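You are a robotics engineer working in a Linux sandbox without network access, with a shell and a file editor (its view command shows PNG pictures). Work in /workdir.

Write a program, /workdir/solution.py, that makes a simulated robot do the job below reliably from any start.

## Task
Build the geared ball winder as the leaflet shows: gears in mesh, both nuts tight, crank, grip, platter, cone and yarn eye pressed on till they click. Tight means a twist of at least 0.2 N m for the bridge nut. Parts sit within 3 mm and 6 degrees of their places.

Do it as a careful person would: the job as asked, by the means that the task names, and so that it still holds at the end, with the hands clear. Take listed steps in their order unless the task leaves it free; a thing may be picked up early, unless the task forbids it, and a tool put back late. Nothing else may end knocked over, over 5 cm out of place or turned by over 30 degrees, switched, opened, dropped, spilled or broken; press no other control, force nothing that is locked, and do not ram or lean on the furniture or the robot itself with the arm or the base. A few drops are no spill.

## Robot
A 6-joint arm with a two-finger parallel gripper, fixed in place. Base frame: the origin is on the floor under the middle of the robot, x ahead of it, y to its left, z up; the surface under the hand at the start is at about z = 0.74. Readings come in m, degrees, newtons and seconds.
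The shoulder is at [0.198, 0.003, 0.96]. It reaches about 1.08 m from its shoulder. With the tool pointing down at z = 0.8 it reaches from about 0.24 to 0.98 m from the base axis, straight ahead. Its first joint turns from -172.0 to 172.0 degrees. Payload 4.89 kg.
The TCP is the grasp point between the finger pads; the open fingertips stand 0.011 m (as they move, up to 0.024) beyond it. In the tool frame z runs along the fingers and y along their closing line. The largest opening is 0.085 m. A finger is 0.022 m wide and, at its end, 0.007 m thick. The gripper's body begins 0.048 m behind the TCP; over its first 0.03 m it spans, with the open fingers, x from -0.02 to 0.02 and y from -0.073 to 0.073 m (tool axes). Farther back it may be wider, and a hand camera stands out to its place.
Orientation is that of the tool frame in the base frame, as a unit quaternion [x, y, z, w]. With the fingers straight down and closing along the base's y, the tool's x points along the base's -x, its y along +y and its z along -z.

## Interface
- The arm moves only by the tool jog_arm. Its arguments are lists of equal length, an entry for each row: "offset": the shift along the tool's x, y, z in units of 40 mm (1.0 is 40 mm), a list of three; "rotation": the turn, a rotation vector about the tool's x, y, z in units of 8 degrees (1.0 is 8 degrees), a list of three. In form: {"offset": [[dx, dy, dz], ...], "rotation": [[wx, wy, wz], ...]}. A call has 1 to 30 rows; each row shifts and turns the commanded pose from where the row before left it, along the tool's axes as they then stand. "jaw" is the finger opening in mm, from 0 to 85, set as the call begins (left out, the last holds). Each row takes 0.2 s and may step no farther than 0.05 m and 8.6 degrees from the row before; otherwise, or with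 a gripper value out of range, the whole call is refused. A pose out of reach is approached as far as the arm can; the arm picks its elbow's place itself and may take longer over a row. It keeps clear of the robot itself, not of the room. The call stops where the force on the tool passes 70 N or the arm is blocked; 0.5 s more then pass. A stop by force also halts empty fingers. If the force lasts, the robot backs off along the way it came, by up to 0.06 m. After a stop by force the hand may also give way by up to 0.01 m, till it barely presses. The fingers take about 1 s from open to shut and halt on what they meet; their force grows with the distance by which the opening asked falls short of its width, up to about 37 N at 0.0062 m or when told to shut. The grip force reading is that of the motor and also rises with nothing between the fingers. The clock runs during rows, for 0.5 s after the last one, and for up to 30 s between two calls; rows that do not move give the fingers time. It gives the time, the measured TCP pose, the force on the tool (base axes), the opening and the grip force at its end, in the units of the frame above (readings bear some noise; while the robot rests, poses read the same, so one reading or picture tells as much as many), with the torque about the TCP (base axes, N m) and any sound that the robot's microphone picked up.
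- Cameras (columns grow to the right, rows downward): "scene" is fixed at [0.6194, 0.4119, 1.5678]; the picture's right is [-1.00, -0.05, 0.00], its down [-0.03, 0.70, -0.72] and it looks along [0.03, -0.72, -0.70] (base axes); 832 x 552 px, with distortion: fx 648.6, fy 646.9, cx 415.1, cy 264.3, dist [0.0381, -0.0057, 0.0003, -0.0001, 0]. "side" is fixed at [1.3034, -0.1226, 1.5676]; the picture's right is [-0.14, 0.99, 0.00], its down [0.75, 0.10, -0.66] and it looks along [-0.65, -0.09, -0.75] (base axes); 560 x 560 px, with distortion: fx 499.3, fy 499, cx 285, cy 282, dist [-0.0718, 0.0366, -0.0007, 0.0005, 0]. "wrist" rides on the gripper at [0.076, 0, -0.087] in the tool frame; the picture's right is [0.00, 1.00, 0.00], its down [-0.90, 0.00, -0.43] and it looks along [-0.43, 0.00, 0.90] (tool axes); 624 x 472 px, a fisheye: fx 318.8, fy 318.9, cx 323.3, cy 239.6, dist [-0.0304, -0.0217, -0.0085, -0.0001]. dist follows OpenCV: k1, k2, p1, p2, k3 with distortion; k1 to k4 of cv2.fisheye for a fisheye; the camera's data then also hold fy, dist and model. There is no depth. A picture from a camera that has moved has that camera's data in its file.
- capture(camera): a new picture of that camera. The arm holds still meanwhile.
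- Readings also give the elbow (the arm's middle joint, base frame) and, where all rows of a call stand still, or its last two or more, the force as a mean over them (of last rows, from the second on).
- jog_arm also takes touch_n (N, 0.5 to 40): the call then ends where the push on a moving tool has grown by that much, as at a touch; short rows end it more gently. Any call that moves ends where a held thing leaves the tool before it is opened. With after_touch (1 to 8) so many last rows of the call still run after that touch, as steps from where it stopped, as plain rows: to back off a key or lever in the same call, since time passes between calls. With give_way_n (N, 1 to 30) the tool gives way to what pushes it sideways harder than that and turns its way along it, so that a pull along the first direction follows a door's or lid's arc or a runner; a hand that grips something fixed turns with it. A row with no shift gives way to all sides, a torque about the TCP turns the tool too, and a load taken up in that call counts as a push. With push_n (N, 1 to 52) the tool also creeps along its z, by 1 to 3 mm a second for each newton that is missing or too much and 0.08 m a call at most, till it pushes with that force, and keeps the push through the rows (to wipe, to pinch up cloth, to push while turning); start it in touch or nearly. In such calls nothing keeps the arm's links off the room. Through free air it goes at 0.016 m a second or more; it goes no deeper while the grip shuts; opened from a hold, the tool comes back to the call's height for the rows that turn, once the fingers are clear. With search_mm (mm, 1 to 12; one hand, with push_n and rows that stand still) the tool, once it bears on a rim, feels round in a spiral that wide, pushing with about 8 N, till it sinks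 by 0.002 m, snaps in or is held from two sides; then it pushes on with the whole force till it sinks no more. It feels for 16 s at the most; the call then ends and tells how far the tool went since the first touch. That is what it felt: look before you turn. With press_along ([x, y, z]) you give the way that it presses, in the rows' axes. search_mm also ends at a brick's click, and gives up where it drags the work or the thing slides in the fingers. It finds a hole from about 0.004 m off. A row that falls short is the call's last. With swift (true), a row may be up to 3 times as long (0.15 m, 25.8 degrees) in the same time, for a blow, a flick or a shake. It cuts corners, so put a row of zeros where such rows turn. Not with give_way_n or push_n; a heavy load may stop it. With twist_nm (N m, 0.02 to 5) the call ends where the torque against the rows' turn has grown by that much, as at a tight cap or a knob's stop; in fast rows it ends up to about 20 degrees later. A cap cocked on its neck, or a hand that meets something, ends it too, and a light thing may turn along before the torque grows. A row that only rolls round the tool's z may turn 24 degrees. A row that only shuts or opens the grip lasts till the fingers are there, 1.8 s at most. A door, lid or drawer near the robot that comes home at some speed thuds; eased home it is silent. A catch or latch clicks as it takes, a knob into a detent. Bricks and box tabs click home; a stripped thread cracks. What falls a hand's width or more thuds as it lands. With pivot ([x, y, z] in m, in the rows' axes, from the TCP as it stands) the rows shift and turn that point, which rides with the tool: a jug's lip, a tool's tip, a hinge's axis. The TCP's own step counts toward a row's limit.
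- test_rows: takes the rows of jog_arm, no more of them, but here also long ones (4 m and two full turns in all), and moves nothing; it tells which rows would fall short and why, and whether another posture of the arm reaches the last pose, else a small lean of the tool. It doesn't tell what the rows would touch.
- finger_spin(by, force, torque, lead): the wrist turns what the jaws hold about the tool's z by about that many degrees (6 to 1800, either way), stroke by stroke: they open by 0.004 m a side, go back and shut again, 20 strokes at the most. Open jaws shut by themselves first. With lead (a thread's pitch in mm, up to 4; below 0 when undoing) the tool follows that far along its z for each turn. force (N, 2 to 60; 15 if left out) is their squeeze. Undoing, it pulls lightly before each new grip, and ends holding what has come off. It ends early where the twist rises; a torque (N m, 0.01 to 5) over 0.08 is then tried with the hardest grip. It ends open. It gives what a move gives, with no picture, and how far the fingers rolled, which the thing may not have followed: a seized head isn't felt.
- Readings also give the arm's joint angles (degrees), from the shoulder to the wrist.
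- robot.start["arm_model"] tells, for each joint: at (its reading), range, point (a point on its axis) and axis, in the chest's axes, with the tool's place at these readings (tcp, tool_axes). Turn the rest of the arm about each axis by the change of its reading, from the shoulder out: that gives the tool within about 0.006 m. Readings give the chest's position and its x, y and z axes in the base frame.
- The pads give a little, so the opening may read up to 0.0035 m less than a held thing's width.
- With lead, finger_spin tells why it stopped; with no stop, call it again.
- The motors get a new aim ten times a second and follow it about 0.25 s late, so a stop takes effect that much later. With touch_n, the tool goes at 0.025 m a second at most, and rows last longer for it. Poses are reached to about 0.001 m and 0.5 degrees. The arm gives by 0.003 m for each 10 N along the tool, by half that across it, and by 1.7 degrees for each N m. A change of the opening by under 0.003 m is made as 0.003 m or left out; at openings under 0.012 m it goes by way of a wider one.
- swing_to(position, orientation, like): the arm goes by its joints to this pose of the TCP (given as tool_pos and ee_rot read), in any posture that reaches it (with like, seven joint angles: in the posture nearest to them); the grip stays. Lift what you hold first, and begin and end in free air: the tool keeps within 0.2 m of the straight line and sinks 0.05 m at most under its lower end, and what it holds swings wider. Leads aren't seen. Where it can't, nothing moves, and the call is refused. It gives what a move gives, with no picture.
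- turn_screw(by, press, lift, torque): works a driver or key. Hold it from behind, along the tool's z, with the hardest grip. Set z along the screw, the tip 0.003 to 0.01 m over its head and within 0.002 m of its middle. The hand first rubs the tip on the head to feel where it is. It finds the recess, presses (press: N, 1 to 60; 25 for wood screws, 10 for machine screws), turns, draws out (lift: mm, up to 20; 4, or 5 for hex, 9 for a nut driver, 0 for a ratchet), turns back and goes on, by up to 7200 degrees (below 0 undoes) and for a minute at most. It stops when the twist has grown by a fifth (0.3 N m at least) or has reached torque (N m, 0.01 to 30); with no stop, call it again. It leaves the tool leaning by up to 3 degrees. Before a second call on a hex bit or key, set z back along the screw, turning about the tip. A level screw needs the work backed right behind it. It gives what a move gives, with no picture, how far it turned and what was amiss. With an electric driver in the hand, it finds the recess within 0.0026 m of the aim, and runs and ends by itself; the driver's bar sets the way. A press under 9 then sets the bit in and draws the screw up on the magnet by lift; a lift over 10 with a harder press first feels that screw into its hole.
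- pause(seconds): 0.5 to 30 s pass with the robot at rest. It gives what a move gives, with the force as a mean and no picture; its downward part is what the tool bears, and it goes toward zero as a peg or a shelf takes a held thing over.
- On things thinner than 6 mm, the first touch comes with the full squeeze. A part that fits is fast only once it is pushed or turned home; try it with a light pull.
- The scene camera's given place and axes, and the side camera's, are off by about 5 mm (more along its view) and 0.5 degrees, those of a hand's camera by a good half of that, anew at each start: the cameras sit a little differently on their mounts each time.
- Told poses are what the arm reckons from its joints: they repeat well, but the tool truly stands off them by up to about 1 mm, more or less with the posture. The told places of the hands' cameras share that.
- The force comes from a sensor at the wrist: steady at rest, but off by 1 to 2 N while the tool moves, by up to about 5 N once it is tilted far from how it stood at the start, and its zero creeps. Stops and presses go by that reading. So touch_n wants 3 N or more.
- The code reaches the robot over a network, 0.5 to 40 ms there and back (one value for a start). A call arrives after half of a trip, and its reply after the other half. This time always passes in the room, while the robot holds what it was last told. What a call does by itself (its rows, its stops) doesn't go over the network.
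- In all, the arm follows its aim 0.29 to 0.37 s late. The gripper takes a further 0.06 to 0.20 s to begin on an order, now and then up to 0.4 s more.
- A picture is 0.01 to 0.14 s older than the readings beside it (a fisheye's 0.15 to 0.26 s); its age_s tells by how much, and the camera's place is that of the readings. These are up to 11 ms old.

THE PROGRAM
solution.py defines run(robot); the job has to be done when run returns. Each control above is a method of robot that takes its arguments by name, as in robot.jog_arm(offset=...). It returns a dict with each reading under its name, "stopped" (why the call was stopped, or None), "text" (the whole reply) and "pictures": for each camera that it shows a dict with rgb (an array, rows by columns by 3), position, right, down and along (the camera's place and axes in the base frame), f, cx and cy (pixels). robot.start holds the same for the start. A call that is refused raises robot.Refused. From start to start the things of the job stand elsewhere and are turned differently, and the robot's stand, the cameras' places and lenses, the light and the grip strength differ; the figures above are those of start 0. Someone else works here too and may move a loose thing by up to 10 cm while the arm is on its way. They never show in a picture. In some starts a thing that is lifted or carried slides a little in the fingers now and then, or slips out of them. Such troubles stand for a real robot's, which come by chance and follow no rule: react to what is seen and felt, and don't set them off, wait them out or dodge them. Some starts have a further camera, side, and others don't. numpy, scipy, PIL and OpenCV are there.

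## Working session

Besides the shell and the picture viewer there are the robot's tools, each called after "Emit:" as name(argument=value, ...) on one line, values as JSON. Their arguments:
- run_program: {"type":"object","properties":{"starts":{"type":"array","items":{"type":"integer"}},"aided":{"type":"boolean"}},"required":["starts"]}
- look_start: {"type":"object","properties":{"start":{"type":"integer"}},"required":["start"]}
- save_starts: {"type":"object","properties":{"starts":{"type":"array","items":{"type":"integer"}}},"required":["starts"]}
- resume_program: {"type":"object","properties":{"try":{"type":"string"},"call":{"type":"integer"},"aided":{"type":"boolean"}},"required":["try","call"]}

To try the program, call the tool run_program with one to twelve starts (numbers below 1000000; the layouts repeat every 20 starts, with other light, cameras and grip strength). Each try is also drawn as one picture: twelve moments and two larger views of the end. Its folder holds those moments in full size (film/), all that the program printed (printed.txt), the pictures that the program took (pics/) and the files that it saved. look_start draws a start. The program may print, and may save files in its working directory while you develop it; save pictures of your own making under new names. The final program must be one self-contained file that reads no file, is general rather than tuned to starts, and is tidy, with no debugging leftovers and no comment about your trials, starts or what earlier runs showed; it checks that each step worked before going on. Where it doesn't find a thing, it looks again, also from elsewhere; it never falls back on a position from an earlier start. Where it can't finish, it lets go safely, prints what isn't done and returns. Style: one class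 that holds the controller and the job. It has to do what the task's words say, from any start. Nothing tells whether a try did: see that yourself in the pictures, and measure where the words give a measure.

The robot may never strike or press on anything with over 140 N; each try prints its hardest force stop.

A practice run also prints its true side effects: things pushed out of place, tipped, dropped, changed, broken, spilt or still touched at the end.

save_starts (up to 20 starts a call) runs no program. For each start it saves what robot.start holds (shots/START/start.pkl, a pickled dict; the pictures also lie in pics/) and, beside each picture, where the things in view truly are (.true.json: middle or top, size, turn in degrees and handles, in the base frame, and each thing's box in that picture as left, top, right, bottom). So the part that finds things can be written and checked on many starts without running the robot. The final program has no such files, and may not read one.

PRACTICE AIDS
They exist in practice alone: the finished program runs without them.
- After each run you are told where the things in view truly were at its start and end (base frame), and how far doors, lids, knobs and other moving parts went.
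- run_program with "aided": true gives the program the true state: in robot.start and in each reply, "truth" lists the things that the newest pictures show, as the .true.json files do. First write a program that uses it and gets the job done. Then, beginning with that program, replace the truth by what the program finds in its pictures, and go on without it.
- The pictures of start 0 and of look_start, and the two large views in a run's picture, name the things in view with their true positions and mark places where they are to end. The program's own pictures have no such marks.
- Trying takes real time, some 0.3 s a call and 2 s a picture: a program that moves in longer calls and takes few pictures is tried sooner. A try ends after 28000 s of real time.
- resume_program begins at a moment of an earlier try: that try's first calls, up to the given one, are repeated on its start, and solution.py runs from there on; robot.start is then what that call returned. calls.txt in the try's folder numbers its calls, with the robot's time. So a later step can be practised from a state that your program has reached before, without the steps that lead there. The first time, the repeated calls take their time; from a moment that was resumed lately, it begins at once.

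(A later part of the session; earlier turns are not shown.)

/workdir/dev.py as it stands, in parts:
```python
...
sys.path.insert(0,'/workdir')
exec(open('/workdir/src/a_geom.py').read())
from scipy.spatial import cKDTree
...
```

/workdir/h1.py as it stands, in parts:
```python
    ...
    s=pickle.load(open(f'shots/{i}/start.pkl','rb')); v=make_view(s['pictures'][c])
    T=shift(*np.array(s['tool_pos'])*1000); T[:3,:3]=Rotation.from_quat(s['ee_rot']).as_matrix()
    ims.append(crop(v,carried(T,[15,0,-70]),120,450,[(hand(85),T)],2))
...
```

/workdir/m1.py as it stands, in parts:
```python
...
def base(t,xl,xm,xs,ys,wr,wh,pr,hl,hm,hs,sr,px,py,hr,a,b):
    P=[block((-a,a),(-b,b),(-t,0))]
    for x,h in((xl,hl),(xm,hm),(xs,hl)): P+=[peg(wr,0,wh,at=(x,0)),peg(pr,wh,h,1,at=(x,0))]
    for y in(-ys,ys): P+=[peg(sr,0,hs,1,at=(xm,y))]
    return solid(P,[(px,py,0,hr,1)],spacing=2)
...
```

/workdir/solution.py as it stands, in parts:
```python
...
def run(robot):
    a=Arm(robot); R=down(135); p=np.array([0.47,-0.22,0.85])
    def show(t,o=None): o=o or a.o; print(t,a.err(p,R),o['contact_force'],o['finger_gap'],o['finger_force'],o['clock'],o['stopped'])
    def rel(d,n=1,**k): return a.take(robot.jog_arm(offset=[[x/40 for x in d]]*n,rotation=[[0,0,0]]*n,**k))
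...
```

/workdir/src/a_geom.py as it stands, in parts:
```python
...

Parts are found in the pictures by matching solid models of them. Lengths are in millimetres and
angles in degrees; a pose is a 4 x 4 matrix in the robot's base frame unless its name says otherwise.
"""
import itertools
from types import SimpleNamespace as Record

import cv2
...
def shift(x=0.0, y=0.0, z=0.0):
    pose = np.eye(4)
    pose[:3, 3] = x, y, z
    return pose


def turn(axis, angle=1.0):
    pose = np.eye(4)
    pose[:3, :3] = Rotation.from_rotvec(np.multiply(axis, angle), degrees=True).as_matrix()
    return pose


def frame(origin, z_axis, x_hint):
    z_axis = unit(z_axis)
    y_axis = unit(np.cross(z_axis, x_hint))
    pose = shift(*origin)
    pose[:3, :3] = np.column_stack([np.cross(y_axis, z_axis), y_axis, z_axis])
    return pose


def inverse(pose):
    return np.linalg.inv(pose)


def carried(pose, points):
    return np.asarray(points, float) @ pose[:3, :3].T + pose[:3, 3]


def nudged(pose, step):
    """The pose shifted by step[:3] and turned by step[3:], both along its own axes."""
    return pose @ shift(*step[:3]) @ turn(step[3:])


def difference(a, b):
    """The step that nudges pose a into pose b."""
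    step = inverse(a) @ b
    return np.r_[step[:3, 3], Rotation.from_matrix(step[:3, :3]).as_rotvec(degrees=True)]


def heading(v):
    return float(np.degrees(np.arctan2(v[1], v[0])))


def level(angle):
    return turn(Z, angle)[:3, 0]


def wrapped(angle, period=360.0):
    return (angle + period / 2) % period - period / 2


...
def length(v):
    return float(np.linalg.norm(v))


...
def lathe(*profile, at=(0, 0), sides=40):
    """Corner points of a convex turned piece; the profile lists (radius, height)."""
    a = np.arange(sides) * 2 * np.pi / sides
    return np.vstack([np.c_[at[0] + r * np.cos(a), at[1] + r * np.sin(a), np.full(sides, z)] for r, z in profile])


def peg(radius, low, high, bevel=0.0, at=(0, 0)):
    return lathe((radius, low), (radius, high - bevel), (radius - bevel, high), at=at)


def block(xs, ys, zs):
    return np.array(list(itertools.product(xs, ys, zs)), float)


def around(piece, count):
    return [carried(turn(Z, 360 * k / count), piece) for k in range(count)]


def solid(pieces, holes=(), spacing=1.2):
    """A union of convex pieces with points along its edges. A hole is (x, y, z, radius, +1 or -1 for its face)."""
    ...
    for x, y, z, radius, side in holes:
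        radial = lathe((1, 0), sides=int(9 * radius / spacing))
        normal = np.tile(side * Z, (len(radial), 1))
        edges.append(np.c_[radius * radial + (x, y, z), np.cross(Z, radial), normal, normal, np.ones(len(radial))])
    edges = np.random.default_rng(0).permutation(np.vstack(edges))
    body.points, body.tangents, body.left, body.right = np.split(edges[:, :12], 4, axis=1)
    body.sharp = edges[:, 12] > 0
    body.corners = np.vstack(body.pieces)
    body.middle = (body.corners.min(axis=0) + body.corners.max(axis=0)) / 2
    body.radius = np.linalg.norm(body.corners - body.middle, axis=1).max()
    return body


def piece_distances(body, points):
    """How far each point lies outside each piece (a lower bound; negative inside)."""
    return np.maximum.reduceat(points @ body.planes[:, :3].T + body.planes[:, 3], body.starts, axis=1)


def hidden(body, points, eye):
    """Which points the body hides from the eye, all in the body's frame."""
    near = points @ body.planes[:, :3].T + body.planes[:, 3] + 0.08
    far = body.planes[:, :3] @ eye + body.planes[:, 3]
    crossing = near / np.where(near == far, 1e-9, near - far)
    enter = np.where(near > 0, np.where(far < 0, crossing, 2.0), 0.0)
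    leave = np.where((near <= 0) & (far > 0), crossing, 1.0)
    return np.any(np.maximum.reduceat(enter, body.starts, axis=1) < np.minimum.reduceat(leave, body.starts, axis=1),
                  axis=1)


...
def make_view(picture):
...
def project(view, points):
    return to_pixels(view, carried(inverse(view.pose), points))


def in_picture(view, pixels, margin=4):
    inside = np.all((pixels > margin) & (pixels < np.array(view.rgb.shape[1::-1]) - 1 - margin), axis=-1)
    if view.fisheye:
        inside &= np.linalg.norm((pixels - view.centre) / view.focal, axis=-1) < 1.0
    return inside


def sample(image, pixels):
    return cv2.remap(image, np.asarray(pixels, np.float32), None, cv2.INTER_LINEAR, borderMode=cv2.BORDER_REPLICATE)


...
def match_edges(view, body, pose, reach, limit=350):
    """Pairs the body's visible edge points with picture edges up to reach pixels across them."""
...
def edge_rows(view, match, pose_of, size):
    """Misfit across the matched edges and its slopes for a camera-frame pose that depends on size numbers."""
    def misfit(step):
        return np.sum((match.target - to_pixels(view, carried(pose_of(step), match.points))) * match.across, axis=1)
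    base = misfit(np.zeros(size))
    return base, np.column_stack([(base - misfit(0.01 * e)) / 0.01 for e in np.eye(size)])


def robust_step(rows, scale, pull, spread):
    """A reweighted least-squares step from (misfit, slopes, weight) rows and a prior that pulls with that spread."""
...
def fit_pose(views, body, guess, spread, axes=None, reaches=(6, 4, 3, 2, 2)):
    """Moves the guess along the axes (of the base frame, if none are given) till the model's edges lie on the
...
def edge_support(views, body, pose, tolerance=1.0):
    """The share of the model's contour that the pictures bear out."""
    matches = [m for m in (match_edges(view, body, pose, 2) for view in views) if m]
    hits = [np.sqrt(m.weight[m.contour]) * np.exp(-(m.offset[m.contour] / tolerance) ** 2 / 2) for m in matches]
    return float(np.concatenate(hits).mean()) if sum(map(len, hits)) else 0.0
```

View /workdir/v/a.jpg

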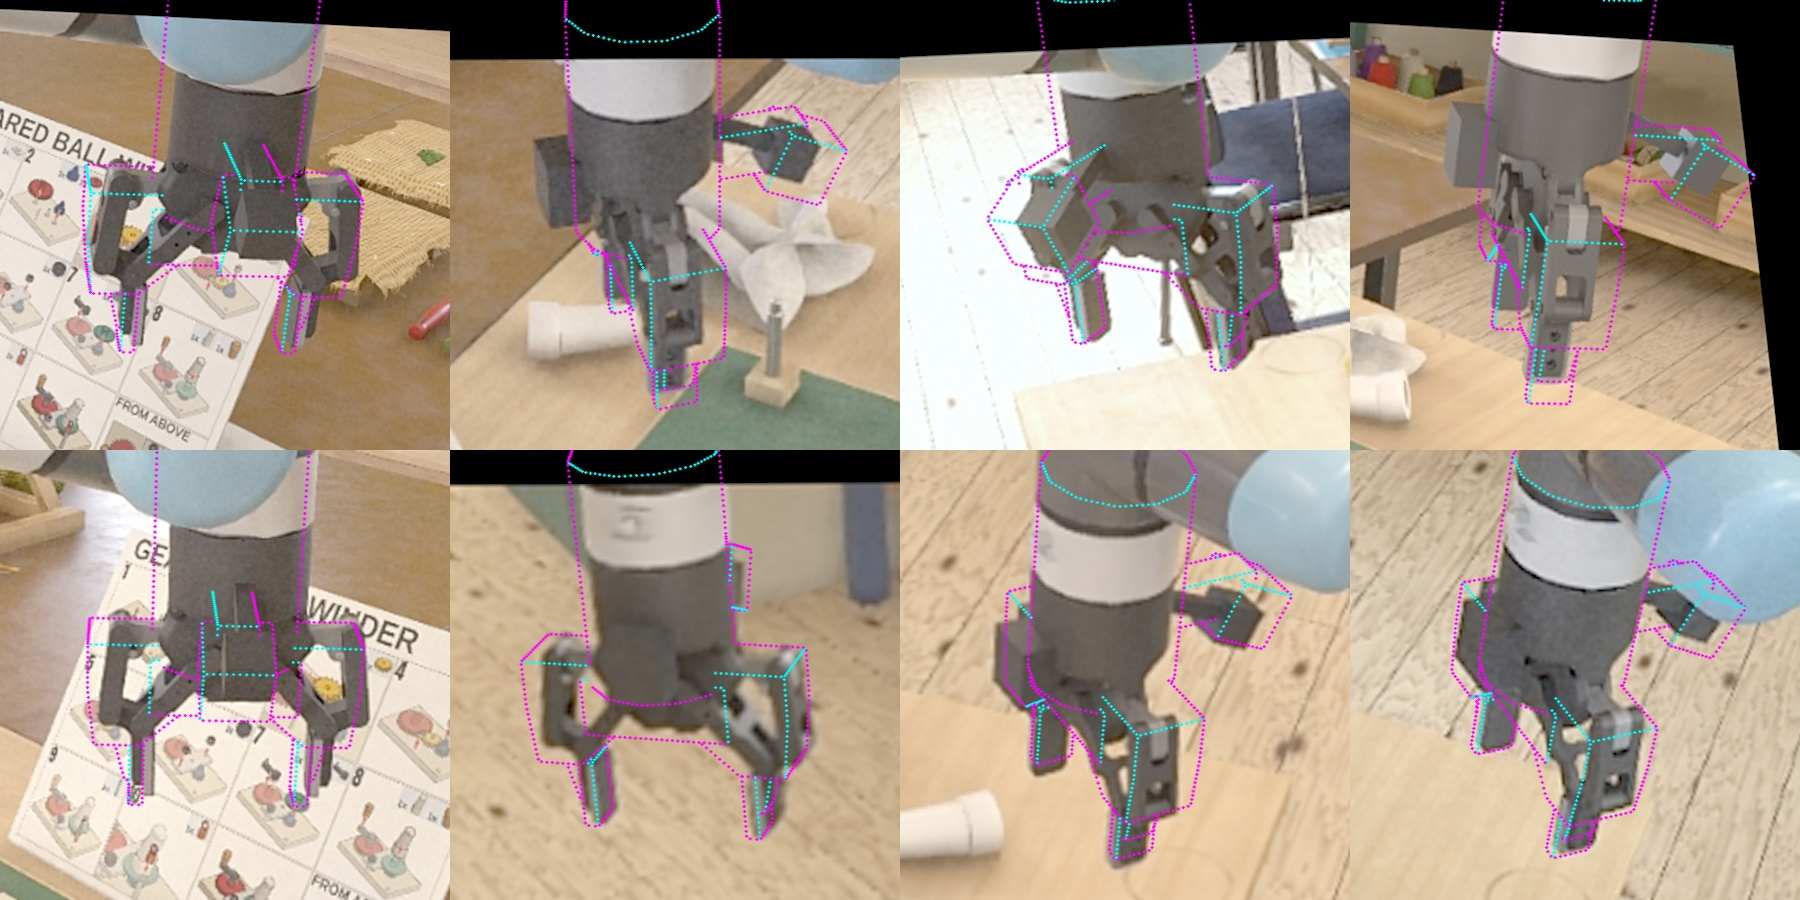

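```bash
cd /workdir; cat > src/b_kit.py <<'E'

# ---------------------------------------------------------------- the hand and the kit

CAMERA = shift(76, 0, -87) @ turn(Y, -25.5)
MAT, TABLE = -20.0, -28.0                      # heights from the top of the winder's base
LARGE_PIN, MIDDLE_PIN, SMALL_PIN = (-59.8, 0), (9.85, 0), (52.45, 0)
STUDS = (9.85, 56), (9.85, -56)
PILLAR_HOLE = 103, -54
CRANK_PIN = 52, 0
WASHER = 1.0


def tip_reach(gap):
    """How far the fingertips stand beyond the TCP at this opening."""
    return np.sqrt(57.5 ** 2 - (gap / 2 - 5.5) ** 2) - 32.8


@lru_cache(maxsize=None)
def hand_solid(gap):
    tip, side = tip_reach(gap), gap / 2
    finger = [block((-11, 11), (side, side + 7.5), (tip - 38, tip)),
              np.vstack([block((-8, 8), (side + 7, side + 10), (tip - 14,)),
                         block((-9, 9), (side + 1, side + 16), (tip - 38, tip - 50))]),
              np.vstack([block((-19.5, 19.5), (side + 2, side + 27), (tip - 41, tip - 50)),
                         block((-19.5, 19.5), (8, min(73, side + 52)), (-62, -88))])]
    body = [block((-20, 20), (-40, 40), (-48, -80)), lathe((40, -76), (40, -200), sides=12),
            block((-58, -30), (-17, 17), (-72, -118)), block((30, 85), (-10, 10), (-100, -125)),
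            carried(CAMERA, block((-15, 15), (-15, 15), (-32, 2)))]
    return solid(finger + [carried(turn(Z, 180), piece) for piece in finger] + body, spacing=6)


def base_solid():
    pieces = [block((-120, 120), (-72, 72), (MAT + 2, 0))]
    for place, height in (LARGE_PIN, 32), (MIDDLE_PIN, 22.5), (SMALL_PIN, 32):
        pieces += [peg(10.1, 0, WASHER, at=place), peg(4, WASHER, height, 1, at=place)]
    pieces += [lathe((3, 0), (3, 36), (1.8, 39), at=place) for place in STUDS]
    return solid(pieces, [(*PILLAR_HOLE, 0, 6.25, 1)], spacing=2)


def surroundings():
    """The kit board with its pillar stand, the table and the room that the leaflet takes, in the base's frame."""
    leaflet = np.array([(x, y, z) for x in (-230, 230) for y, z in ((128, TABLE), (285, 242), (440, TABLE))])
    return [solid([block((-440, 440), (-220, 130), (TABLE, MAT))], spacing=40),
            solid([block((-900, 900), (-400, 600), (TABLE - 40, TABLE))], spacing=400),
            solid([block((384, 416), (49, 81), (MAT, -2))], spacing=3), solid([leaflet], spacing=20)]


def gear_pieces(teeth):
    pitch = 1.5 * teeth
    tooth = np.vstack([block((pitch + r,), (-w, w), (0, 12)) for r, w in ((-4.1, 2.05), (0, 1.85), (2.3, 0.8))])
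    return [lathe((pitch - 3.6, 0), (pitch - 3.6, 12), sides=60)] + around(tooth, teeth)


def nut_solid():
    flutes = [carried(turn(Z, a), lathe((13.7, 5), (13.7, 16), sides=6)) for a in (0, 30)]
    return solid([lathe((12.8, 5), (12.8, 16), sides=24), *flutes, peg(7, 0, 5)], [(0, 0, 16, 3.1, 1), (0, 0, 0, 3.1, -1)])


def crank_solid():
    arm = np.vstack([block((0,), (-8.5, 8.5), (0, 10)), peg(8.5, 0, 10, at=CRANK_PIN)])
    return solid([peg(15, 0, 16, 1.7), arm, peg(3.9, 10, 26, 1, at=CRANK_PIN)], [(0, 0, 0, 8.2, -1)])


def cone_solid():
    lean = shift(z=21.4) @ turn(Y, 11)
    return solid([peg(23, 0, 24.3, 3), carried(lean, lathe((20.1, 0), (16.6, 55.2))),
                  carried(lean, lathe((16.6, 55.2), (17.6, 60.2), (15.2, 63.8)))], [(0, 0, 0, 13.3, -1)])


def eye_solid():
    link = np.vstack([carried(turn(Y, a) @ shift(7.9), lathe((2.05, 0), sides=12)) for a in (0, 22.5)])
    ring = [carried(shift(z=24.1) @ turn(Y, 22.5 * k), link) for k in range(16)]
    return solid([peg(9, 0, 14.2)] + ring, [(0, 0, 0, 4.2, -1)])


def kit_solids():
    bore = [(0, 0, 0, 4.4, -1)]
    bridge_holes = [(0, y, z, r, side) for y, r in ((-56, 3.4), (0, 4.5), (56, 3.4)) for z, side in ((0, -1), (8, 1))]
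    return {
        "large gear": solid(gear_pieces(30) + [peg(13, 12, 26), peg(8, 26, 36, 0.7)], bore),
        "small gear": solid(gear_pieces(12) + [peg(11, 12, 26), peg(6.5, 26, 36, 0.7)], bore),
        "middle gear": solid(gear_pieces(16), bore + [(0, 0, 12, 4.4, 1)]),
        "spacer": solid([peg(9, 0, 15)], [(0, 0, 0, 3.3, -1), (0, 0, 15, 3.3, 1)]),
        "bridge": solid([block((-27, 27), (-69, 69), (0, 8))], bridge_holes),
        "nut": nut_solid(),
        "platter": solid([lathe((40, 0), (40, 5), sides=60), peg(13, 5, 21, 0.7)], [(0, 0, 0, 6.7, -1)]),
        "crank": crank_solid(),
        "cone": cone_solid(),
        "grip": solid([lathe((9.5, 0), (13.1, 28), (11, 35), (6, 38))], [(0, 0, 0, 4.2, -1)]),
        "pillar": solid([peg(6, 0, 73), peg(4, 73, 85, 1)]),
        "eye": eye_solid(),
    }

E
python3 - <<'E'
s=open('/workdir/src/a_geom.py').read()
s=s.replace("import itertools\n","import itertools\nfrom functools import lru_cache\n")
s=s.replace("""    body.middle =""","""    body.probes = np.vstack([body.corners[::1 + len(body.corners) // 300], body.points[:250]])
    body.middle =""")
s=s.replace('''def hidden(''','''def distance_between(body, pose, other, other_pose, far):
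    """About how far two bodies are apart, up to far; negative if they overlap."""
    relative = inverse(other_pose) @ pose
    if piece_distances(other, carried(relative, [body.middle])).min() > body.radius + far:
        return far
    inward = piece_distances(body, carried(inverse(relative), [other.middle])).min()
    if inward > other.radius + far:
        return far
    return min(far, piece_distances(other, carried(relative, body.probes)).min(),
               piece_distances(body, carried(inverse(relative), other.probes)).min())


def hidden(''')
open('/workdir/src/a_geom.py','w').write(s)
E
cat > src/d_arm.py <<'E'

# ---------------------------------------------------------------- the controller and the job

class WinderBuilder:
    """Drives the arm and builds the winder step by step as the leaflet shows."""

    def __init__(self, robot):
        self.robot = robot
        self.arm = robot.start["arm_model"]
        self.chest = frame(np.multiply(robot.start["chest position"], 1000), robot.start["chest axes"][2],
                           robot.start["chest axes"][0])
        self.read(robot.start)
        self.aim, self.aim_readings = self.tool, 1      # the commanded pose, and how many readings bear it out
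        self.mount = np.eye(4)                          # how the wrist camera sits off its told place
        self.base = None
        self.base_body, self.room = base_solid(), surroundings()
        self.parts = kit_parts()
        self.held, self.in_hand = None, None
        self.white = np.ones(3)

    # ------------------------------------------------------------ readings and rows

    def read(self, reply):
        self.reply = reply
        self.tool = shift(*np.multiply(reply["tool_pos"], 1000))
        self.tool[:3, :3] = Rotation.from_quat(reply["ee_rot"]).as_matrix()
        self.force = np.array(reply.get("mean force", reply["contact_force"]), float)
        self.gap = 1000 * reply["finger_gap"]
        self.joints = np.array(reply["joint angles"], float)

    def lose_aim(self):
        """Reckons the commanded pose anew from the measured one and the give of the arm."""
        load = self.tool[:3, :3].T @ self.force * (length(self.force) > 2.5)
        self.aim, self.aim_readings = self.tool @ shift(*-load * (0.15, 0.15, 0.32)), 0

    def jog(self, poses, **options):
        """Runs one row for each pose. Returns why the arm stopped early, or None."""
        for first in range(0, len(poses), 30):
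            chunk = list(poses[first:first + 30])
            steps = np.array([difference(a, b) for a, b in zip([self.aim] + chunk, chunk)]).round(5)
            self.read(self.robot.jog_arm(offset=(steps[:, :3] / 40).tolist(), rotation=(steps[:, 3:] / 8).tolist(),
                                         **options))
            if self.reply["stopped"] or "push_n" in options or "give_way_n" in options:
                self.lose_aim()
                return self.reply["stopped"]
            self.aim = chunk[-1]
            if self.aim_readings < 12 and length(self.force) < 3.5 and np.abs(steps).sum() > 3:
                self.aim_readings += 1
                self.aim = nudged(self.aim, difference(self.aim, self.tool) / self.aim_readings)
        return None

    @staticmethod
    def line(start, goal, step=40.0, swing=7.5):
        way = difference(start, goal)
        count = int(max(1, np.ceil(length(way[:3]) / step), np.ceil(length(way[3:]) / swing)))
        return [nudged(start, way * k / count) for k in range(1, count + 1)]

    def move(self, goal, step=40.0, **options):
        return self.jog(self.line(self.aim, goal, step), **options)

    def wait(self, rows=2, **options):
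        return self.jog([self.aim] * rows, **options)

    def set_jaw(self, gap):
        self.wait(3 + int(abs(gap - self.gap) / 15), jaw=float(np.clip(gap, 0, 85)))

    def look(self):
        """A picture of the wrist camera, taken at rest."""
        self.wait(1)
        reply = self.robot.capture(camera="wrist")
        self.read(reply)
        view = make_view(reply["pictures"]["wrist"])
        view.told, view.pose = view.pose, view.pose @ self.mount
        view.covers = [(hand_solid(round(self.gap)), self.tool)]
        return view

    # ------------------------------------------------------------ kinematics and travel

    def linkage(self, joints):
        """The joints' points and axes and the tool's pose at these joint angles."""
        pose, points, axes = self.chest, [], []
        for point, axis, angle in zip(np.multiply(self.arm["point"], 1000), self.arm["axis"], joints - self.arm["at"]):
            points.append(carried(pose, point))
            axes.append(pose[:3, :3] @ axis)
            pose = pose @ shift(*point) @ turn(axis, angle) @ shift(*-point)
        tool = frame(np.multiply(self.arm["tcp"], 1000), self.arm["tool_axes"][2], self.arm["tool_axes"][0])
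        return np.array(points), np.array(axes), pose @ tool

    def posture(self, goal, margin=6.0):
        """Joint angles that reach the pose in the arm's starting posture, or None."""
        joints = np.array(self.arm["at"], float)
        joints[0] += wrapped(heading(goal[:3, 3]) - heading(self.arm["tcp"]))
        for _ in range(30):
            points, axes, tool = self.linkage(joints)
            facing = inverse(tool) @ goal
            joints[-1] += heading([facing[0, 0] + facing[1, 1], facing[1, 0] - facing[0, 1]])
            tool = self.linkage(joints)[2]
            error = difference(tool, goal)
            if length(error) < 0.1:
                joints[-1] = wrapped(joints[-1])
                low, high = np.array(self.arm["range"]).T
                fits = (low == high) | ((joints > low + margin) & (joints < high - margin))
                return joints if fits.all() else None
            slopes = np.vstack([np.cross(axes, tool[:3, 3] - points).T * np.pi / 180, axes.T])
            step = np.linalg.lstsq(slopes, (error.reshape(2, 3) @ tool[:3, :3].T).ravel(), rcond=1e-3)[0]
            joints += step * min(1.0, 20 / np.abs(step).max())
        return None

    def obstacles(self, without=()):
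        things = [(body, self.base) for body in [self.base_body] + self.room]
        return things + [(p.body, p.pose) for p in self.parts
                         if p.pose is not None and p is not self.held and not any(p is other for other in without)]

    def clearance(self, movers, without=(), far=15.0):
        """The least distance from the movers, given as (body, pose), to all else that is known."""
        for other, other_pose in self.obstacles(without):
            for body, pose in movers:
                far = distance_between(body, pose, other, other_pose, far)
        return far

    def reachable(self, goal):
        """Whether the arm reaches the pose with its wrist and forearm clear of the room."""
        joints = self.posture(goal)
        if joints is None:
            return False
        points = carried(inverse(self.base), self.linkage(joints)[0][3:])
        links = np.vstack([np.linspace(a, b, 6) for a, b in zip(points, points[1:])][:2])
        return all(piece_distances(body, links).min() > 68 for body in self.room)

    def movers(self, tool):
        return [(hand_solid(round(self.gap)), tool)] + ([(self.held.body, tool @ self.in_hand)] if self.held else [])

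    def route(self, goal, height):
        """Up to the height, across with the wrist turning as its joints allow, and down to the goal."""
        start, end = (shift(z=max(0, height - pose[2, 3])) @ pose for pose in (self.aim, goal))
        first, last = self.posture(start, -20), self.posture(end, 0)
        if first is None or last is None:
            return None
        first[-1] = self.joints[-1] + wrapped(first[-1] - self.joints[-1])
        count = int(max(length(end[:3, 3] - start[:3, 3]) / 20, np.abs(last - first)[-3:].sum() / 7)) + 1
        across = [self.linkage(joints)[2] for joints in np.linspace(first, last, count + 1)[1:-1]]
        for pose, place in zip(across, np.linspace(start[:3, 3], end[:3, 3], count + 1)[1:]):
            pose[:3, 3] = place
        return self.line(self.aim, start, 20) + across + [end] + self.line(end, goal, 20)

    def travel(self, goal):
        """Goes to the pose by the lowest route that keeps clear of everything known."""
        needed = min(self.clearance(self.movers(pose), far=13.0) for pose in (self.aim, goal)) - 1
        lowest = min(self.aim[2, 3], goal[2, 3])
        routes = []
        for rise in 0, 15, 30, 50, 75, 100, 130, 170, 220:
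            route = self.route(goal, lowest + rise)
            if route:
                routes.append(route)
                if all(self.clearance(self.movers(pose), far=13.0) >= needed for pose in route):
                    break
        if not routes:
            raise Setback("the arm does not reach there")
        rows = [self.aim]
        for pose, following in zip(routes[-1], routes[-1][1:] + [None]):
            step = None if following is None else difference(rows[-1], following)
            if step is None or length(step[:3]) > 42 or length(step[3:]) > 8:
                rows += self.line(rows[-1], pose, 45, 8.4)
        stopped = self.jog(rows[1:])
        if stopped:
            raise Setback(f"the arm was stopped on its way ({stopped})")

    def viewpoint(self, target, distance, side=0.0, slant=25.5):
        """The tool pose from which the camera sees the target, from the robot's side turned by side degrees."""
        toward = level(heading(-target) + side)
        tool = frame((0, 0, 0), -Z, toward) @ turn(Y, 25.5 - slant)
        return shift(*target - carried(tool @ CAMERA, (25, 0, distance))) @ tool

    # ------------------------------------------------------------ finding the base

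    def base_candidates(self, views):
        """Places and headings at which a plate of the base's size interrupts the green mat."""
        grid = np.dstack([*np.meshgrid(np.arange(-200, 1200, 4.0), np.arange(-1100, 1100, 4.0)), np.full((550, 350), 762)])
        green, seen = 0, 0.01
        for view in views:
            pixels = project(view, grid)
            red, level_green, blue = np.moveaxis(sample(cv2.blur(view.rgb, (3, 3)), pixels), 2, 0)
            inside = in_picture(view, pixels)
            green = green + inside * np.clip((level_green - np.maximum(red, blue)) / (level_green + 10) / 0.12, 0, 1)
            seen = seen + inside
        green = np.float32(green / seen)
        found = []
        for angle in range(0, 180, 3):
            x, y = np.abs(np.moveaxis(np.dstack(np.mgrid[-180:181:4, -180:181:4][::-1]) @ turn(Z, angle)[:2, :2], 2, 0))
            plate = (x < 120) & (y < 72)
            rim = (x < 146) & (y < 98) & ~plate
            score = cv2.filter2D(green, -1, np.float32(rim / rim.sum() - 2 * plate / plate.sum()))
            best = np.unravel_index(score.argmax(), score.shape)
            found.append((score[best], shift(*grid[best][:2], 768) @ turn(Z, angle)))
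        return max(found, key=lambda item: item[0])

    def find_base(self):
        views = [make_view(picture) for name, picture in self.robot.start["pictures"].items() if name != "wrist"]
        for attempt in range(4):
            score, self.base = self.base_candidates(views)
            if self.base[:3, 1] @ self.base[:3, 3] < 0:
                self.base = self.base @ turn(Z, 180)
            if score > 0.25:
                self.travel(self.viewpoint(self.base[:3, 3], 300, slant=10))
                view = self.look()
                centre = self.base_candidates([view])[1]
                poses = [fit_pose([view], self.base_body, centre @ turn(Z, a), (6, 6, 5, 0, 0, 3), reaches=(12, 8, 6, 4, 3, 2))
                         for a in (0, 180)]
                self.base = max(poses, key=lambda pose: edge_support([view], self.base_body, pose))
                if edge_support([view], self.base_body, self.base) > 0.5:
                    return view
            self.move(shift(z=max(0, 1120 - self.aim[2, 3])) @ self.aim)
            swing = turn(Z, (-1) ** attempt * 20 * (attempt + 1))
            self.jog(self.line(self.aim, swing @ self.aim))
            views = [make_view(self.robot.capture(camera="scene")["pictures"]["scene"]), self.look()]
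        raise Setback("the winder's base was not found")

    def feel_base(self):
        """The height of the base's top, by a light touch of the fingertips."""
        self.set_jaw(20)
        above = frame(carried(self.base, (-85, -40, tip_reach(20) + 10)), -Z, -self.base[:3, 1])
        self.travel(above)
        touched = self.move(shift(z=-20) @ above, 1.5, touch_n=4)
        height = self.tool[2, 3] - tip_reach(self.gap)
        self.move(above)
        self.set_jaw(85)
        if not touched:
            raise Setback("the base's top was not felt where it is seen")
        return height

    def calibrate(self, first_view):
        """Finds how the wrist camera truly sits, and the base's exact pose, from several views of the base."""
        views = [first_view]
        for side, slant in (-80, 30), (0, 50), (80, 30), (130, 15), (0, 0):
            goal = self.viewpoint(self.base[:3, 3], 210, side, slant)
            if self.reachable(goal):
                self.travel(goal)
                views.append(self.look())
        height = self.feel_base()
        total = np.zeros(12)
        start = shift(z=height - self.base[2, 3]) @ self.base
        total[8] = self.base[2, 3] - height
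        for reach in 10, 8, 6, 4, 3, 2, 2:
            rows = []
            for view in views:
                view.pose = nudged(view.told, total[:6])
                match = match_edges(view, self.base_body, nudged(start, total[6:]), reach, 600)
                if match:
                    def seen(step):
                        return inverse(nudged(view.told, (total + step)[:6])) @ nudged(start, (total + step)[6:])
                    rows.append((*edge_rows(view, match, seen, 12), match.weight))
            firmness = 3 if reach > 6 else 0.005
            total += robust_step(rows, reach / 4, -total, [3, 3, 4, 0.4, 0.4, 0.4, 9, 9, firmness, 0.002, 0.002, 3])
        self.mount, self.base = nudged(np.eye(4), total[:6]), nudged(start, total[6:])
        return views

    def survey_views(self):
        views = []
        for x, y in (-330, -110), (-330, 40), (-130, 40), (-130, -110), (110, -110), (150, 40), (330, 60), (330, -110), (490, -90), (490, 70):
            target = carried(self.base, (x, y, MAT))
            goal = self.viewpoint(target, 250, wrapped(heading(-self.base[:3, 1]) - heading(-target)), 15)
            if self.reachable(goal):
                self.travel(goal)
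                views.append(self.look())
        return views
E
cat > src/c_see.py <<'E'

class Setback(Exception):
    pass

def kit_parts(): return []
E
cat > src/z_run.py <<'E'
E
cat > build.sh <<'E'
#!/bin/bash
# build.sh [dev tail file] : concatenates src/*.py (+ dev tail) into solution.py
cd /workdir; cat src/[a-y]_*.py > core.py
if [ -n "$1" ]; then cat core.py $1 > solution.py; else cat core.py src/z_run.py > solution.py; fi
python3 -c "import ast;ast.parse(open('/workdir/solution.py').read())"
E
chmod +x build.sh
sed -i "s#exec(open('/workdir/src/a_geom.py').read())#exec(open('/workdir/core.py').read())#" dev.py
cat > t_survey.py <<'E'

def pack(v): return dict(rgb=v.rgb.astype(np.uint8),pose=v.pose,told=v.told,focal=v.focal,centre=v.centre,dist=v.dist,fisheye=v.fisheye,tool=v.covers[0][1])
def run(robot):
    import pickle,time
    np.set_printoptions(precision=2,suppress=True)
    t=time.time(); b=WinderBuilder(robot); v=b.find_base(); print('first',b.base[:3,3],heading(b.base[:3,0]))
    cv=b.calibrate(v); print('cal',b.base[:3,3],round(heading(b.base[:3,0]),2),difference(np.eye(4),b.mount),[round(edge_support([v],b.base_body,b.base),2) for v in cv])
    sv=b.survey_views(); print(len(sv),round(time.time()-t))
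    pickle.dump(dict(base=b.base,cal=[pack(v) for v in cv],survey=[pack(v) for v in sv]),open('survey.pkl','wb'))
E
./build.sh t_survey.py; python3 - <<'E'
from dev import *
class Rb: pass
for i in range(20):
    r=Rb(); r.start=pickle.load(open(f'shots/{i}/start.pkl','rb')); b=WinderBuilder(r)
    T={t['name']:t for c in('scene','side','wrist') for t in json.load(open(f'shots/{i}/pics/000_{c}.true.json'))['things']}
    B=np.array(T['guide pillar']['centre'][:2])*1000+[236.7,329]
    t=time.time(); o=[]
    for ks in(['scene'],['scene','side']):
        s,p=b.base_candidates([make_view(r.start['pictures'][k]) for k in ks]); o+=[round(float(s),2),p[:2,3]-B,round(heading(p[:3,0]))]
    b.base=p if p[:3,1]@p[:3,3]>0 else p@turn(Z,180); t1=time.time(); g=b.viewpoint(p[:3,3],300,slant=10); q=b.posture(g)
    print(i,o,round(t1-t,2),q,round(time.time()-t1,3))
E
```

```text
0 [0.64, array([1.3, 2. ]), 42, 0.69, array([1.3, 2. ]), 42] 4.92 [-36.67  42.36  -0.    55.1   82.27  93.11 -11.31] 0.006
1 [0.6, array([ 0.3, -9. ]), 48, 0.64, array([-3.7, -9. ]), 48] 4.94 [-36.16  28.44  -0.    77.96  91.29  93.49 -12.71] 0.008
2 [0.71, array([-0.7, -5. ]), 42, 0.75, array([-8.7, -5. ]), 45] 4.95 [-50.02  45.11   0.    50.29  80.23  93.26 -11.85] 0.01
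3 [0.72, array([  6.3, -14. ]), 42, 0.6, array([  2.3, -10. ]), 45] 5.11 [-45.51  25.8    0.    82.03  92.8   93.77 -13.74] 0.004
4 [0.7, array([4.3, 3. ]), 45, 0.7, array([ 0.3, -1. ]), 45] 5.19 [-35.32  28.52   0.    77.88  91.28  93.47 -12.65] 0.005
5 [0.73, array([-3.7, -9. ]), 45, 0.68, array([-3.7, -5. ]), 45] 5.01 [-35.85  28.22   0.    78.28  91.39  93.5  -12.73] 0.005
6 [0.55, array([ -1.7, -10. ]), 42, 0.53, array([10.3,  2. ]), 45] 4.81 [-44.13  25.8    0.    81.98  92.71  93.75 -13.64] 0.005
7 [0.8, array([14.3, -2. ]), 45, 0.74, array([10.3,  2. ]), 45] 4.82 [-44.12  25.83  -0.    81.93  92.72  93.74 -13.63] 0.004
8 [0.5, array([ 1.3, -3. ]), 45, 0.51, array([ 1.3, -3. ]), 45] 5.04 [-37.55  51.82  -0.    38.11  74.7   92.95 -10.69] 0.008
9 [0.75, array([ 3.3, 17. ]), 45, 0.77, array([-0.7,  5. ]), 45] 5.35 [-44.94  38.14   0.    62.35  85.35  93.35 -12.18] 0.006
10 [0.55, array([ -4.7, -19. ]), 42, 0.62, array([ -4.7, -11. ]), 45] 4.77 [-46.12  31.72  -0.    72.87  89.49  93.57 -12.97] 0.006
11 [0.82, array([-1.7,  1. ]), 45, 0.8, array([-1.7,  1. ]), 45] 4.78 [-49.79  30.23   0.    75.25  90.41  93.68 -13.4 ] 0.008
12 [0.52, array([-14.7,  10. ]), 45, 0.55, array([-6.7,  2. ]), 48] 5.19 [-37.04  41.19  -0.    57.13  83.15  93.14 -11.41] 0.01
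13 [0.75, array([11.3,  0. ]), 48, 0.75, array([3.3, 0. ]), 45] 5.12 [-49.33  37.9    0.    62.72  85.5   93.43 -12.49] 0.006
14 [0.7, array([ 1.3, -6. ]), 48, 0.7, array([-2.7, -6. ]), 48] 5.75 [-37.38  42.39  -0.    55.08  82.27  93.12 -11.34] 0.008
15 [0.73, array([-3.7,  4. ]), 48, 0.65, array([-3.7,  0. ]), 45] 5.16 [-30.86  30.68   0.    74.46  89.99  93.32 -12.06] 0.008
16 [0.72, array([ 4.3, -6. ]), 48, 0.72, array([ 0.3, -2. ]), 45] 5.05 [-36.18  35.2    0.    67.2   87.25  93.28 -11.92] 0.01
17 [0.64, array([ -3.7, -14. ]), 42, 0.59, array([ 0.3, -6. ]), 42] 5.03 [-40.98  33.33  -0.    70.27  88.46  93.43 -12.45] 0.008
18 [0.61, array([-5.7,  5. ]), 45, 0.55, array([14.3, 17. ]), 45] 4.5 [-47.71  30.59   0.    74.67  90.17  93.64 -13.24] 0.005
19 [0.76, array([-9.7, 11. ]), 45, 0.75, array([-1.7, 11. ]), 45] 4.76 [-44.12  17.45   0.    93.92  96.4   94.1  -15.01] 0.005
```

Emit:
run_program(starts=[0,3,8,10])

```text
start 0: the program crashed; ended at 9 s after 3 calls; force stops 0; side effects: none; picture: runs/006_start0/film.png
truly, at the start (base frame, m): large gear middle [0.892, -0.159, 0.766], turned -42.0 degrees; middle gear middle [0.781, -0.138, 0.754], turned -135.0 degrees; small gear middle [0.841, -0.012, 0.766], turned -158.0 degrees; gear bridge middle [0.958, -0.074, 0.76], turned -135.0 degrees; bridge spacer middle [0.718, -0.12, 0.755], turned 67.0 degrees; bridge spacer middle [0.622, -0.213, 0.755], turned 172.0 degrees; guide pillar middle [0.442, -0.647, 0.792], turned -135.0 degrees; bridge nut middle [0.535, -0.23, 0.756], turned 94.0 degrees; bridge nut middle [0.809, -0.212, 0.756], turned 43.0 degrees; winder crank middle [0.397, -0.616, 0.761], turned 25.0 degrees; crank grip middle [0.45, -0.523, 0.76], turned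 41.0 degrees; cone platter middle [0.537, -0.596, 0.758], turned 121.0 degrees; winding cone middle [0.242, -0.705, 0.759], turned 40.0 degrees; yarn eye middle [0.409, -0.403, 0.756], turned -113.0 degrees; cream napkin middle [0.414, -0.826, 0.762], its own corners [[0.521, -0.834, 0.741], [0.408, -0.893, 0.741], [0.343, -0.919, 0.741], [0.431, -0.766, 0.785]], 24% lying open
truly, at the end (base frame, m): large gear middle [0.892, -0.159, 0.766], turned -42.0 degrees; middle gear middle [0.781, -0.138, 0.754], turned -135.0 degrees; small gear middle [0.841, -0.012, 0.766], turned -158.0 degrees; gear bridge middle [0.958, -0.074, 0.76], turned -135.0 degrees; bridge spacer middle [0.718, -0.12, 0.755], turned 67.0 degrees; bridge spacer middle [0.622, -0.213, 0.755], turned 172.0 degrees; guide pillar middle [0.442, -0.647, 0.792], turned -135.0 degrees; bridge nut middle [0.535, -0.23, 0.756], turned 94.0 degrees; bridge nut middle [0.809, -0.212, 0.756], turned 43.0 degrees; winder crank middle [0.397, -0.616, 0.761], turned 25.0 degrees; crank grip middle [0.45, -0.523, 0.76], turned 41.0 degrees; cone platter middle [0.537, -0.596, 0.758], turned 121.0 degrees; winding cone middle [0.242, -0.705, 0.759], turned 40.0 degrees; yarn eye middle [0.409, -0.403, 0.756], turned -113.0 degrees; ball winder base middle [0.679, -0.318, 0.777], turned -135.0 degrees; ball winder kit board middle [0.647, -0.286, 0.753], turned -135.0 degrees
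Traceback (most recent call last):
  File "solution.py", line 658, in run
    t=time.time(); b=WinderBuilder(robot); v=b.find_base(); print('first',b.base[:3,3],heading(b.base[:3,0]))
                                             ~~~~~~~~~~~^^
  File "solution.py", line 592, in find_base
    view = self.look()
  File "solution.py", line 458, in look
    self.read(reply)
    ~~~~~~~~~^^^^^^^
  File "solution.py", line 412, in read
    self.tool = shift(*np.multiply(reply["tool_pos"], 1000))
                                   ~~~~~^^^^^^^^^^^^
KeyError: 'tool_pos'

start 3: the program crashed; ended at 6 s after 3 calls; force stops 0; side effects: none; picture: runs/006_start3/film.png
truly, at the start (base frame, m): large gear middle [0.618, -0.021, 0.766], turned 58.0 degrees; middle gear middle [0.64, -0.138, 0.754], turned -135.0 degrees; small gear middle [0.728, -0.2, 0.766], turned 38.0 degrees; gear bridge middle [0.817, -0.074, 0.76], turned -135.0 degrees; bridge spacer middle [0.519, -0.197, 0.755], turned -73.0 degrees; bridge spacer middle [0.498, -0.122, 0.755], turned -72.0 degrees; guide pillar middle [0.301, -0.647, 0.792], turned -135.0 degrees; bridge nut middle [0.411, -0.278, 0.756], turned -153.0 degrees; bridge nut middle [0.465, -0.18, 0.756], turned -49.0 degrees; winder crank middle [0.211, -0.487, 0.761], turned 105.0 degrees; crank grip middle [0.172, -0.552, 0.76], turned -87.0 degrees; cone platter middle [0.343, -0.465, 0.758], turned -57.0 degrees; winding cone middle [0.425, -0.751, 0.761], turned -103.0 degrees; yarn eye middle [0.295, -0.398, 0.756], turned 141.0 degrees; ball winder base middle [0.537, -0.318, 0.777], turned -135.0 degrees; ball winder kit board middle [0.506, -0.286, 0.753], turned -135.0 degrees
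truly, at the end (base frame, m): large gear middle [0.618, -0.021, 0.766], turned 58.0 degrees; middle gear middle [0.64, -0.138, 0.754], turned -135.0 degrees; small gear middle [0.728, -0.2, 0.766], turned 38.0 degrees; gear bridge middle [0.817, -0.074, 0.76], turned -135.0 degrees; bridge spacer middle [0.519, -0.197, 0.755], turned -73.0 degrees; bridge spacer middle [0.498, -0.122, 0.755], turned -72.0 degrees; guide pillar middle [0.301, -0.647, 0.792], turned -135.0 degrees; bridge nut middle [0.411, -0.278, 0.756], turned -153.0 degrees; bridge nut middle [0.465, -0.18, 0.756], turned -49.0 degrees; winder crank middle [0.211, -0.487, 0.761], turned 105.0 degrees; crank grip middle [0.172, -0.552, 0.76], turned -87.0 degrees; cone platter middle [0.343, -0.465, 0.758], turned -57.0 degrees; winding cone middle [0.425, -0.751, 0.761], turned -103.0 degrees; yarn eye middle [0.295, -0.398, 0.756], turned 141.0 degrees; ball winder base middle [0.537, -0.318, 0.777], turned -135.0 degrees; ball winder kit board middle [0.506, -0.286, 0.753], turned -135.0 degrees
Traceback (most recent call last):
  File "solution.py", line 658, in run
    t=time.time(); b=WinderBuilder(robot); v=b.find_base(); print('first',b.base[:3,3],heading(b.base[:3,0]))
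                                             ~~~~~~~~~~~^^
  File "solution.py", line 592, in find_base
    view = self.look()
  File "solution.py", line 458, in look
    self.read(reply)
    ~~~~~~~~~^^^^^^^
  File "solution.py", line 412, in read
    self.tool = shift(*np.multiply(reply["tool_pos"], 1000))
                                   ~~~~~^^^^^^^^^^^^
KeyError: 'tool_pos'

start 8: the program crashed; ended at 7 s after 3 calls; force stops 0; side effects: none; picture: runs/006_start8/film.png
truly, at the start (base frame, m): large gear middle [0.916, -0.237, 0.766], turned -135.0 degrees; middle gear middle [0.811, -0.147, 0.754], turned -173.0 degrees; small gear middle [0.853, -0.02, 0.766], turned 110.0 degrees; gear bridge middle [0.994, -0.109, 0.76], turned -135.0 degrees; bridge spacer middle [0.641, -0.258, 0.755], turned 132.0 degrees; bridge spacer middle [0.618, -0.233, 0.755], turned -118.0 degrees; guide pillar middle [0.478, -0.682, 0.792], turned -135.0 degrees; bridge nut middle [0.605, -0.314, 0.756], turned -130.0 degrees; bridge nut middle [0.549, -0.321, 0.756], turned 118.0 degrees; winder crank middle [0.518, -0.472, 0.761], turned 94.0 degrees; crank grip middle [0.409, -0.419, 0.76], turned 149.0 degrees; cone platter middle [0.535, -0.602, 0.758], turned -59.0 degrees; winding cone middle [0.408, -0.737, 0.759], turned -59.0 degrees; yarn eye middle [0.354, -0.549, 0.756], turned 66.0 degrees; ball winder kit board middle [0.682, -0.321, 0.753], turned -135.0 degrees
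truly, at the end (base frame, m): large gear middle [0.916, -0.237, 0.766], turned -135.0 degrees; middle gear middle [0.811, -0.147, 0.754], turned -173.0 degrees; small gear middle [0.853, -0.02, 0.766], turned 110.0 degrees; gear bridge middle [0.994, -0.109, 0.76], turned -135.0 degrees; bridge spacer middle [0.641, -0.258, 0.755], turned 132.0 degrees; bridge spacer middle [0.618, -0.233, 0.755], turned -118.0 degrees; guide pillar middle [0.478, -0.682, 0.792], turned -135.0 degrees; bridge nut middle [0.605, -0.314, 0.756], turned -130.0 degrees; bridge nut middle [0.549, -0.321, 0.756], turned 118.0 degrees; winder crank middle [0.518, -0.472, 0.761], turned 94.0 degrees; crank grip middle [0.409, -0.419, 0.76], turned 149.0 degrees; cone platter middle [0.535, -0.602, 0.758], turned -59.0 degrees; winding cone middle [0.408, -0.737, 0.759], turned -59.0 degrees; yarn eye middle [0.354, -0.549, 0.756], turned 66.0 degrees; ball winder base middle [0.714, -0.353, 0.777], turned -135.0 degrees; ball winder kit board middle [0.682, -0.321, 0.753], turned -135.0 degrees
Traceback (most recent call last):
  File "solution.py", line 658, in run
    t=time.time(); b=WinderBuilder(robot); v=b.find_base(); print('first',b.base[:3,3],heading(b.base[:3,0]))
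                                             ~~~~~~~~~~~^^
  File "solution.py", line 592, in find_base
    view = self.look()
  File "solution.py", line 458, in look
    self.read(reply)
    ~~~~~~~~~^^^^^^^
  File "solution.py", line 412, in read
    self.tool = shift(*np.multiply(reply["tool_pos"], 1000))
                                   ~~~~~^^^^^^^^^^^^
KeyError: 'tool_pos'

start 10: the program crashed; ended at 6 s after 3 calls; force stops 0; side effects: none; picture: runs/006_start10/film.png
truly, at the start (base frame, m): large gear middle [0.774, -0.237, 0.766], turned -135.0 degrees; middle gear middle [0.675, -0.173, 0.754], turned -135.0 degrees; small gear middle [0.702, -0.037, 0.766], turned -57.0 degrees; gear bridge middle [0.852, -0.109, 0.76], turned -135.0 degrees; bridge spacer middle [0.43, -0.297, 0.755], turned 74.0 degrees; bridge spacer middle [0.484, -0.273, 0.755], turned -80.0 degrees; guide pillar middle [0.336, -0.682, 0.792], turned -135.0 degrees; bridge nut middle [0.448, -0.24, 0.756], turned -17.0 degrees; bridge nut middle [0.542, -0.234, 0.756], turned 89.0 degrees; winder crank middle [0.243, -0.663, 0.759], turned -179.0 degrees; crank grip middle [0.332, -0.548, 0.76], turned -73.0 degrees; cone platter middle [0.429, -0.644, 0.758], turned 86.0 degrees; winding cone middle [0.388, -0.809, 0.759], turned 114.0 degrees; yarn eye middle [0.24, -0.548, 0.756], turned 148.0 degrees; ball winder kit board middle [0.541, -0.322, 0.753], turned -135.0 degrees; ball winder base middle [0.573, -0.353, 0.777], turned -135.0 degrees
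truly, at the end (base frame, m): large gear middle [0.774, -0.237, 0.766], turned -135.0 degrees; middle gear middle [0.675, -0.173, 0.754], turned -135.0 degrees; small gear middle [0.702, -0.037, 0.766], turned -57.0 degrees; gear bridge middle [0.852, -0.109, 0.76], turned -135.0 degrees; bridge spacer middle [0.43, -0.297, 0.755], turned 74.0 degrees; bridge spacer middle [0.484, -0.273, 0.755], turned -80.0 degrees; guide pillar middle [0.336, -0.682, 0.792], turned -135.0 degrees; bridge nut middle [0.448, -0.24, 0.756], turned -17.0 degrees; bridge nut middle [0.542, -0.234, 0.756], turned 89.0 degrees; winder crank middle [0.243, -0.663, 0.759], turned -179.0 degrees; crank grip middle [0.332, -0.548, 0.76], turned -73.0 degrees; cone platter middle [0.429, -0.644, 0.758], turned 86.0 degrees; winding cone middle [0.388, -0.809, 0.759], turned 114.0 degrees; yarn eye middle [0.24, -0.548, 0.756], turned 148.0 degrees; ball winder base middle [0.573, -0.353, 0.777], turned -135.0 degrees; ball winder kit board middle [0.541, -0.322, 0.753], turned -135.0 degrees
Traceback (most recent call last):
  File "solution.py", line 658, in run
    t=time.time(); b=WinderBuilder(robot); v=b.find_base(); print('first',b.base[:3,3],heading(b.base[:3,0]))
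                                             ~~~~~~~~~~~^^
  File "solution.py", line 592, in find_base
    view = self.look()
  File "solution.py", line 458, in look
    self.read(reply)
    ~~~~~~~~~^^^^^^^
  File "solution.py", line 412, in read
    self.tool = shift(*np.multiply(reply["tool_pos"], 1000))
                                   ~~~~~^^^^^^^^^^^^
KeyError: 'tool_pos'
```

```bash
cd /workdir; python3 - <<'E'
s=open('src/d_arm.py').read()
s=s.replace('''        reply = self.robot.capture(camera="wrist")
        self.read(reply)
        view = make_view(reply["pictures"]["wrist"])
''','''        view = make_view(self.robot.capture(camera="wrist")["pictures"]["wrist"])
''')
open('src/d_arm.py','w').write(s)
E
./build.sh t_survey.py
```

```text
(no output)
```

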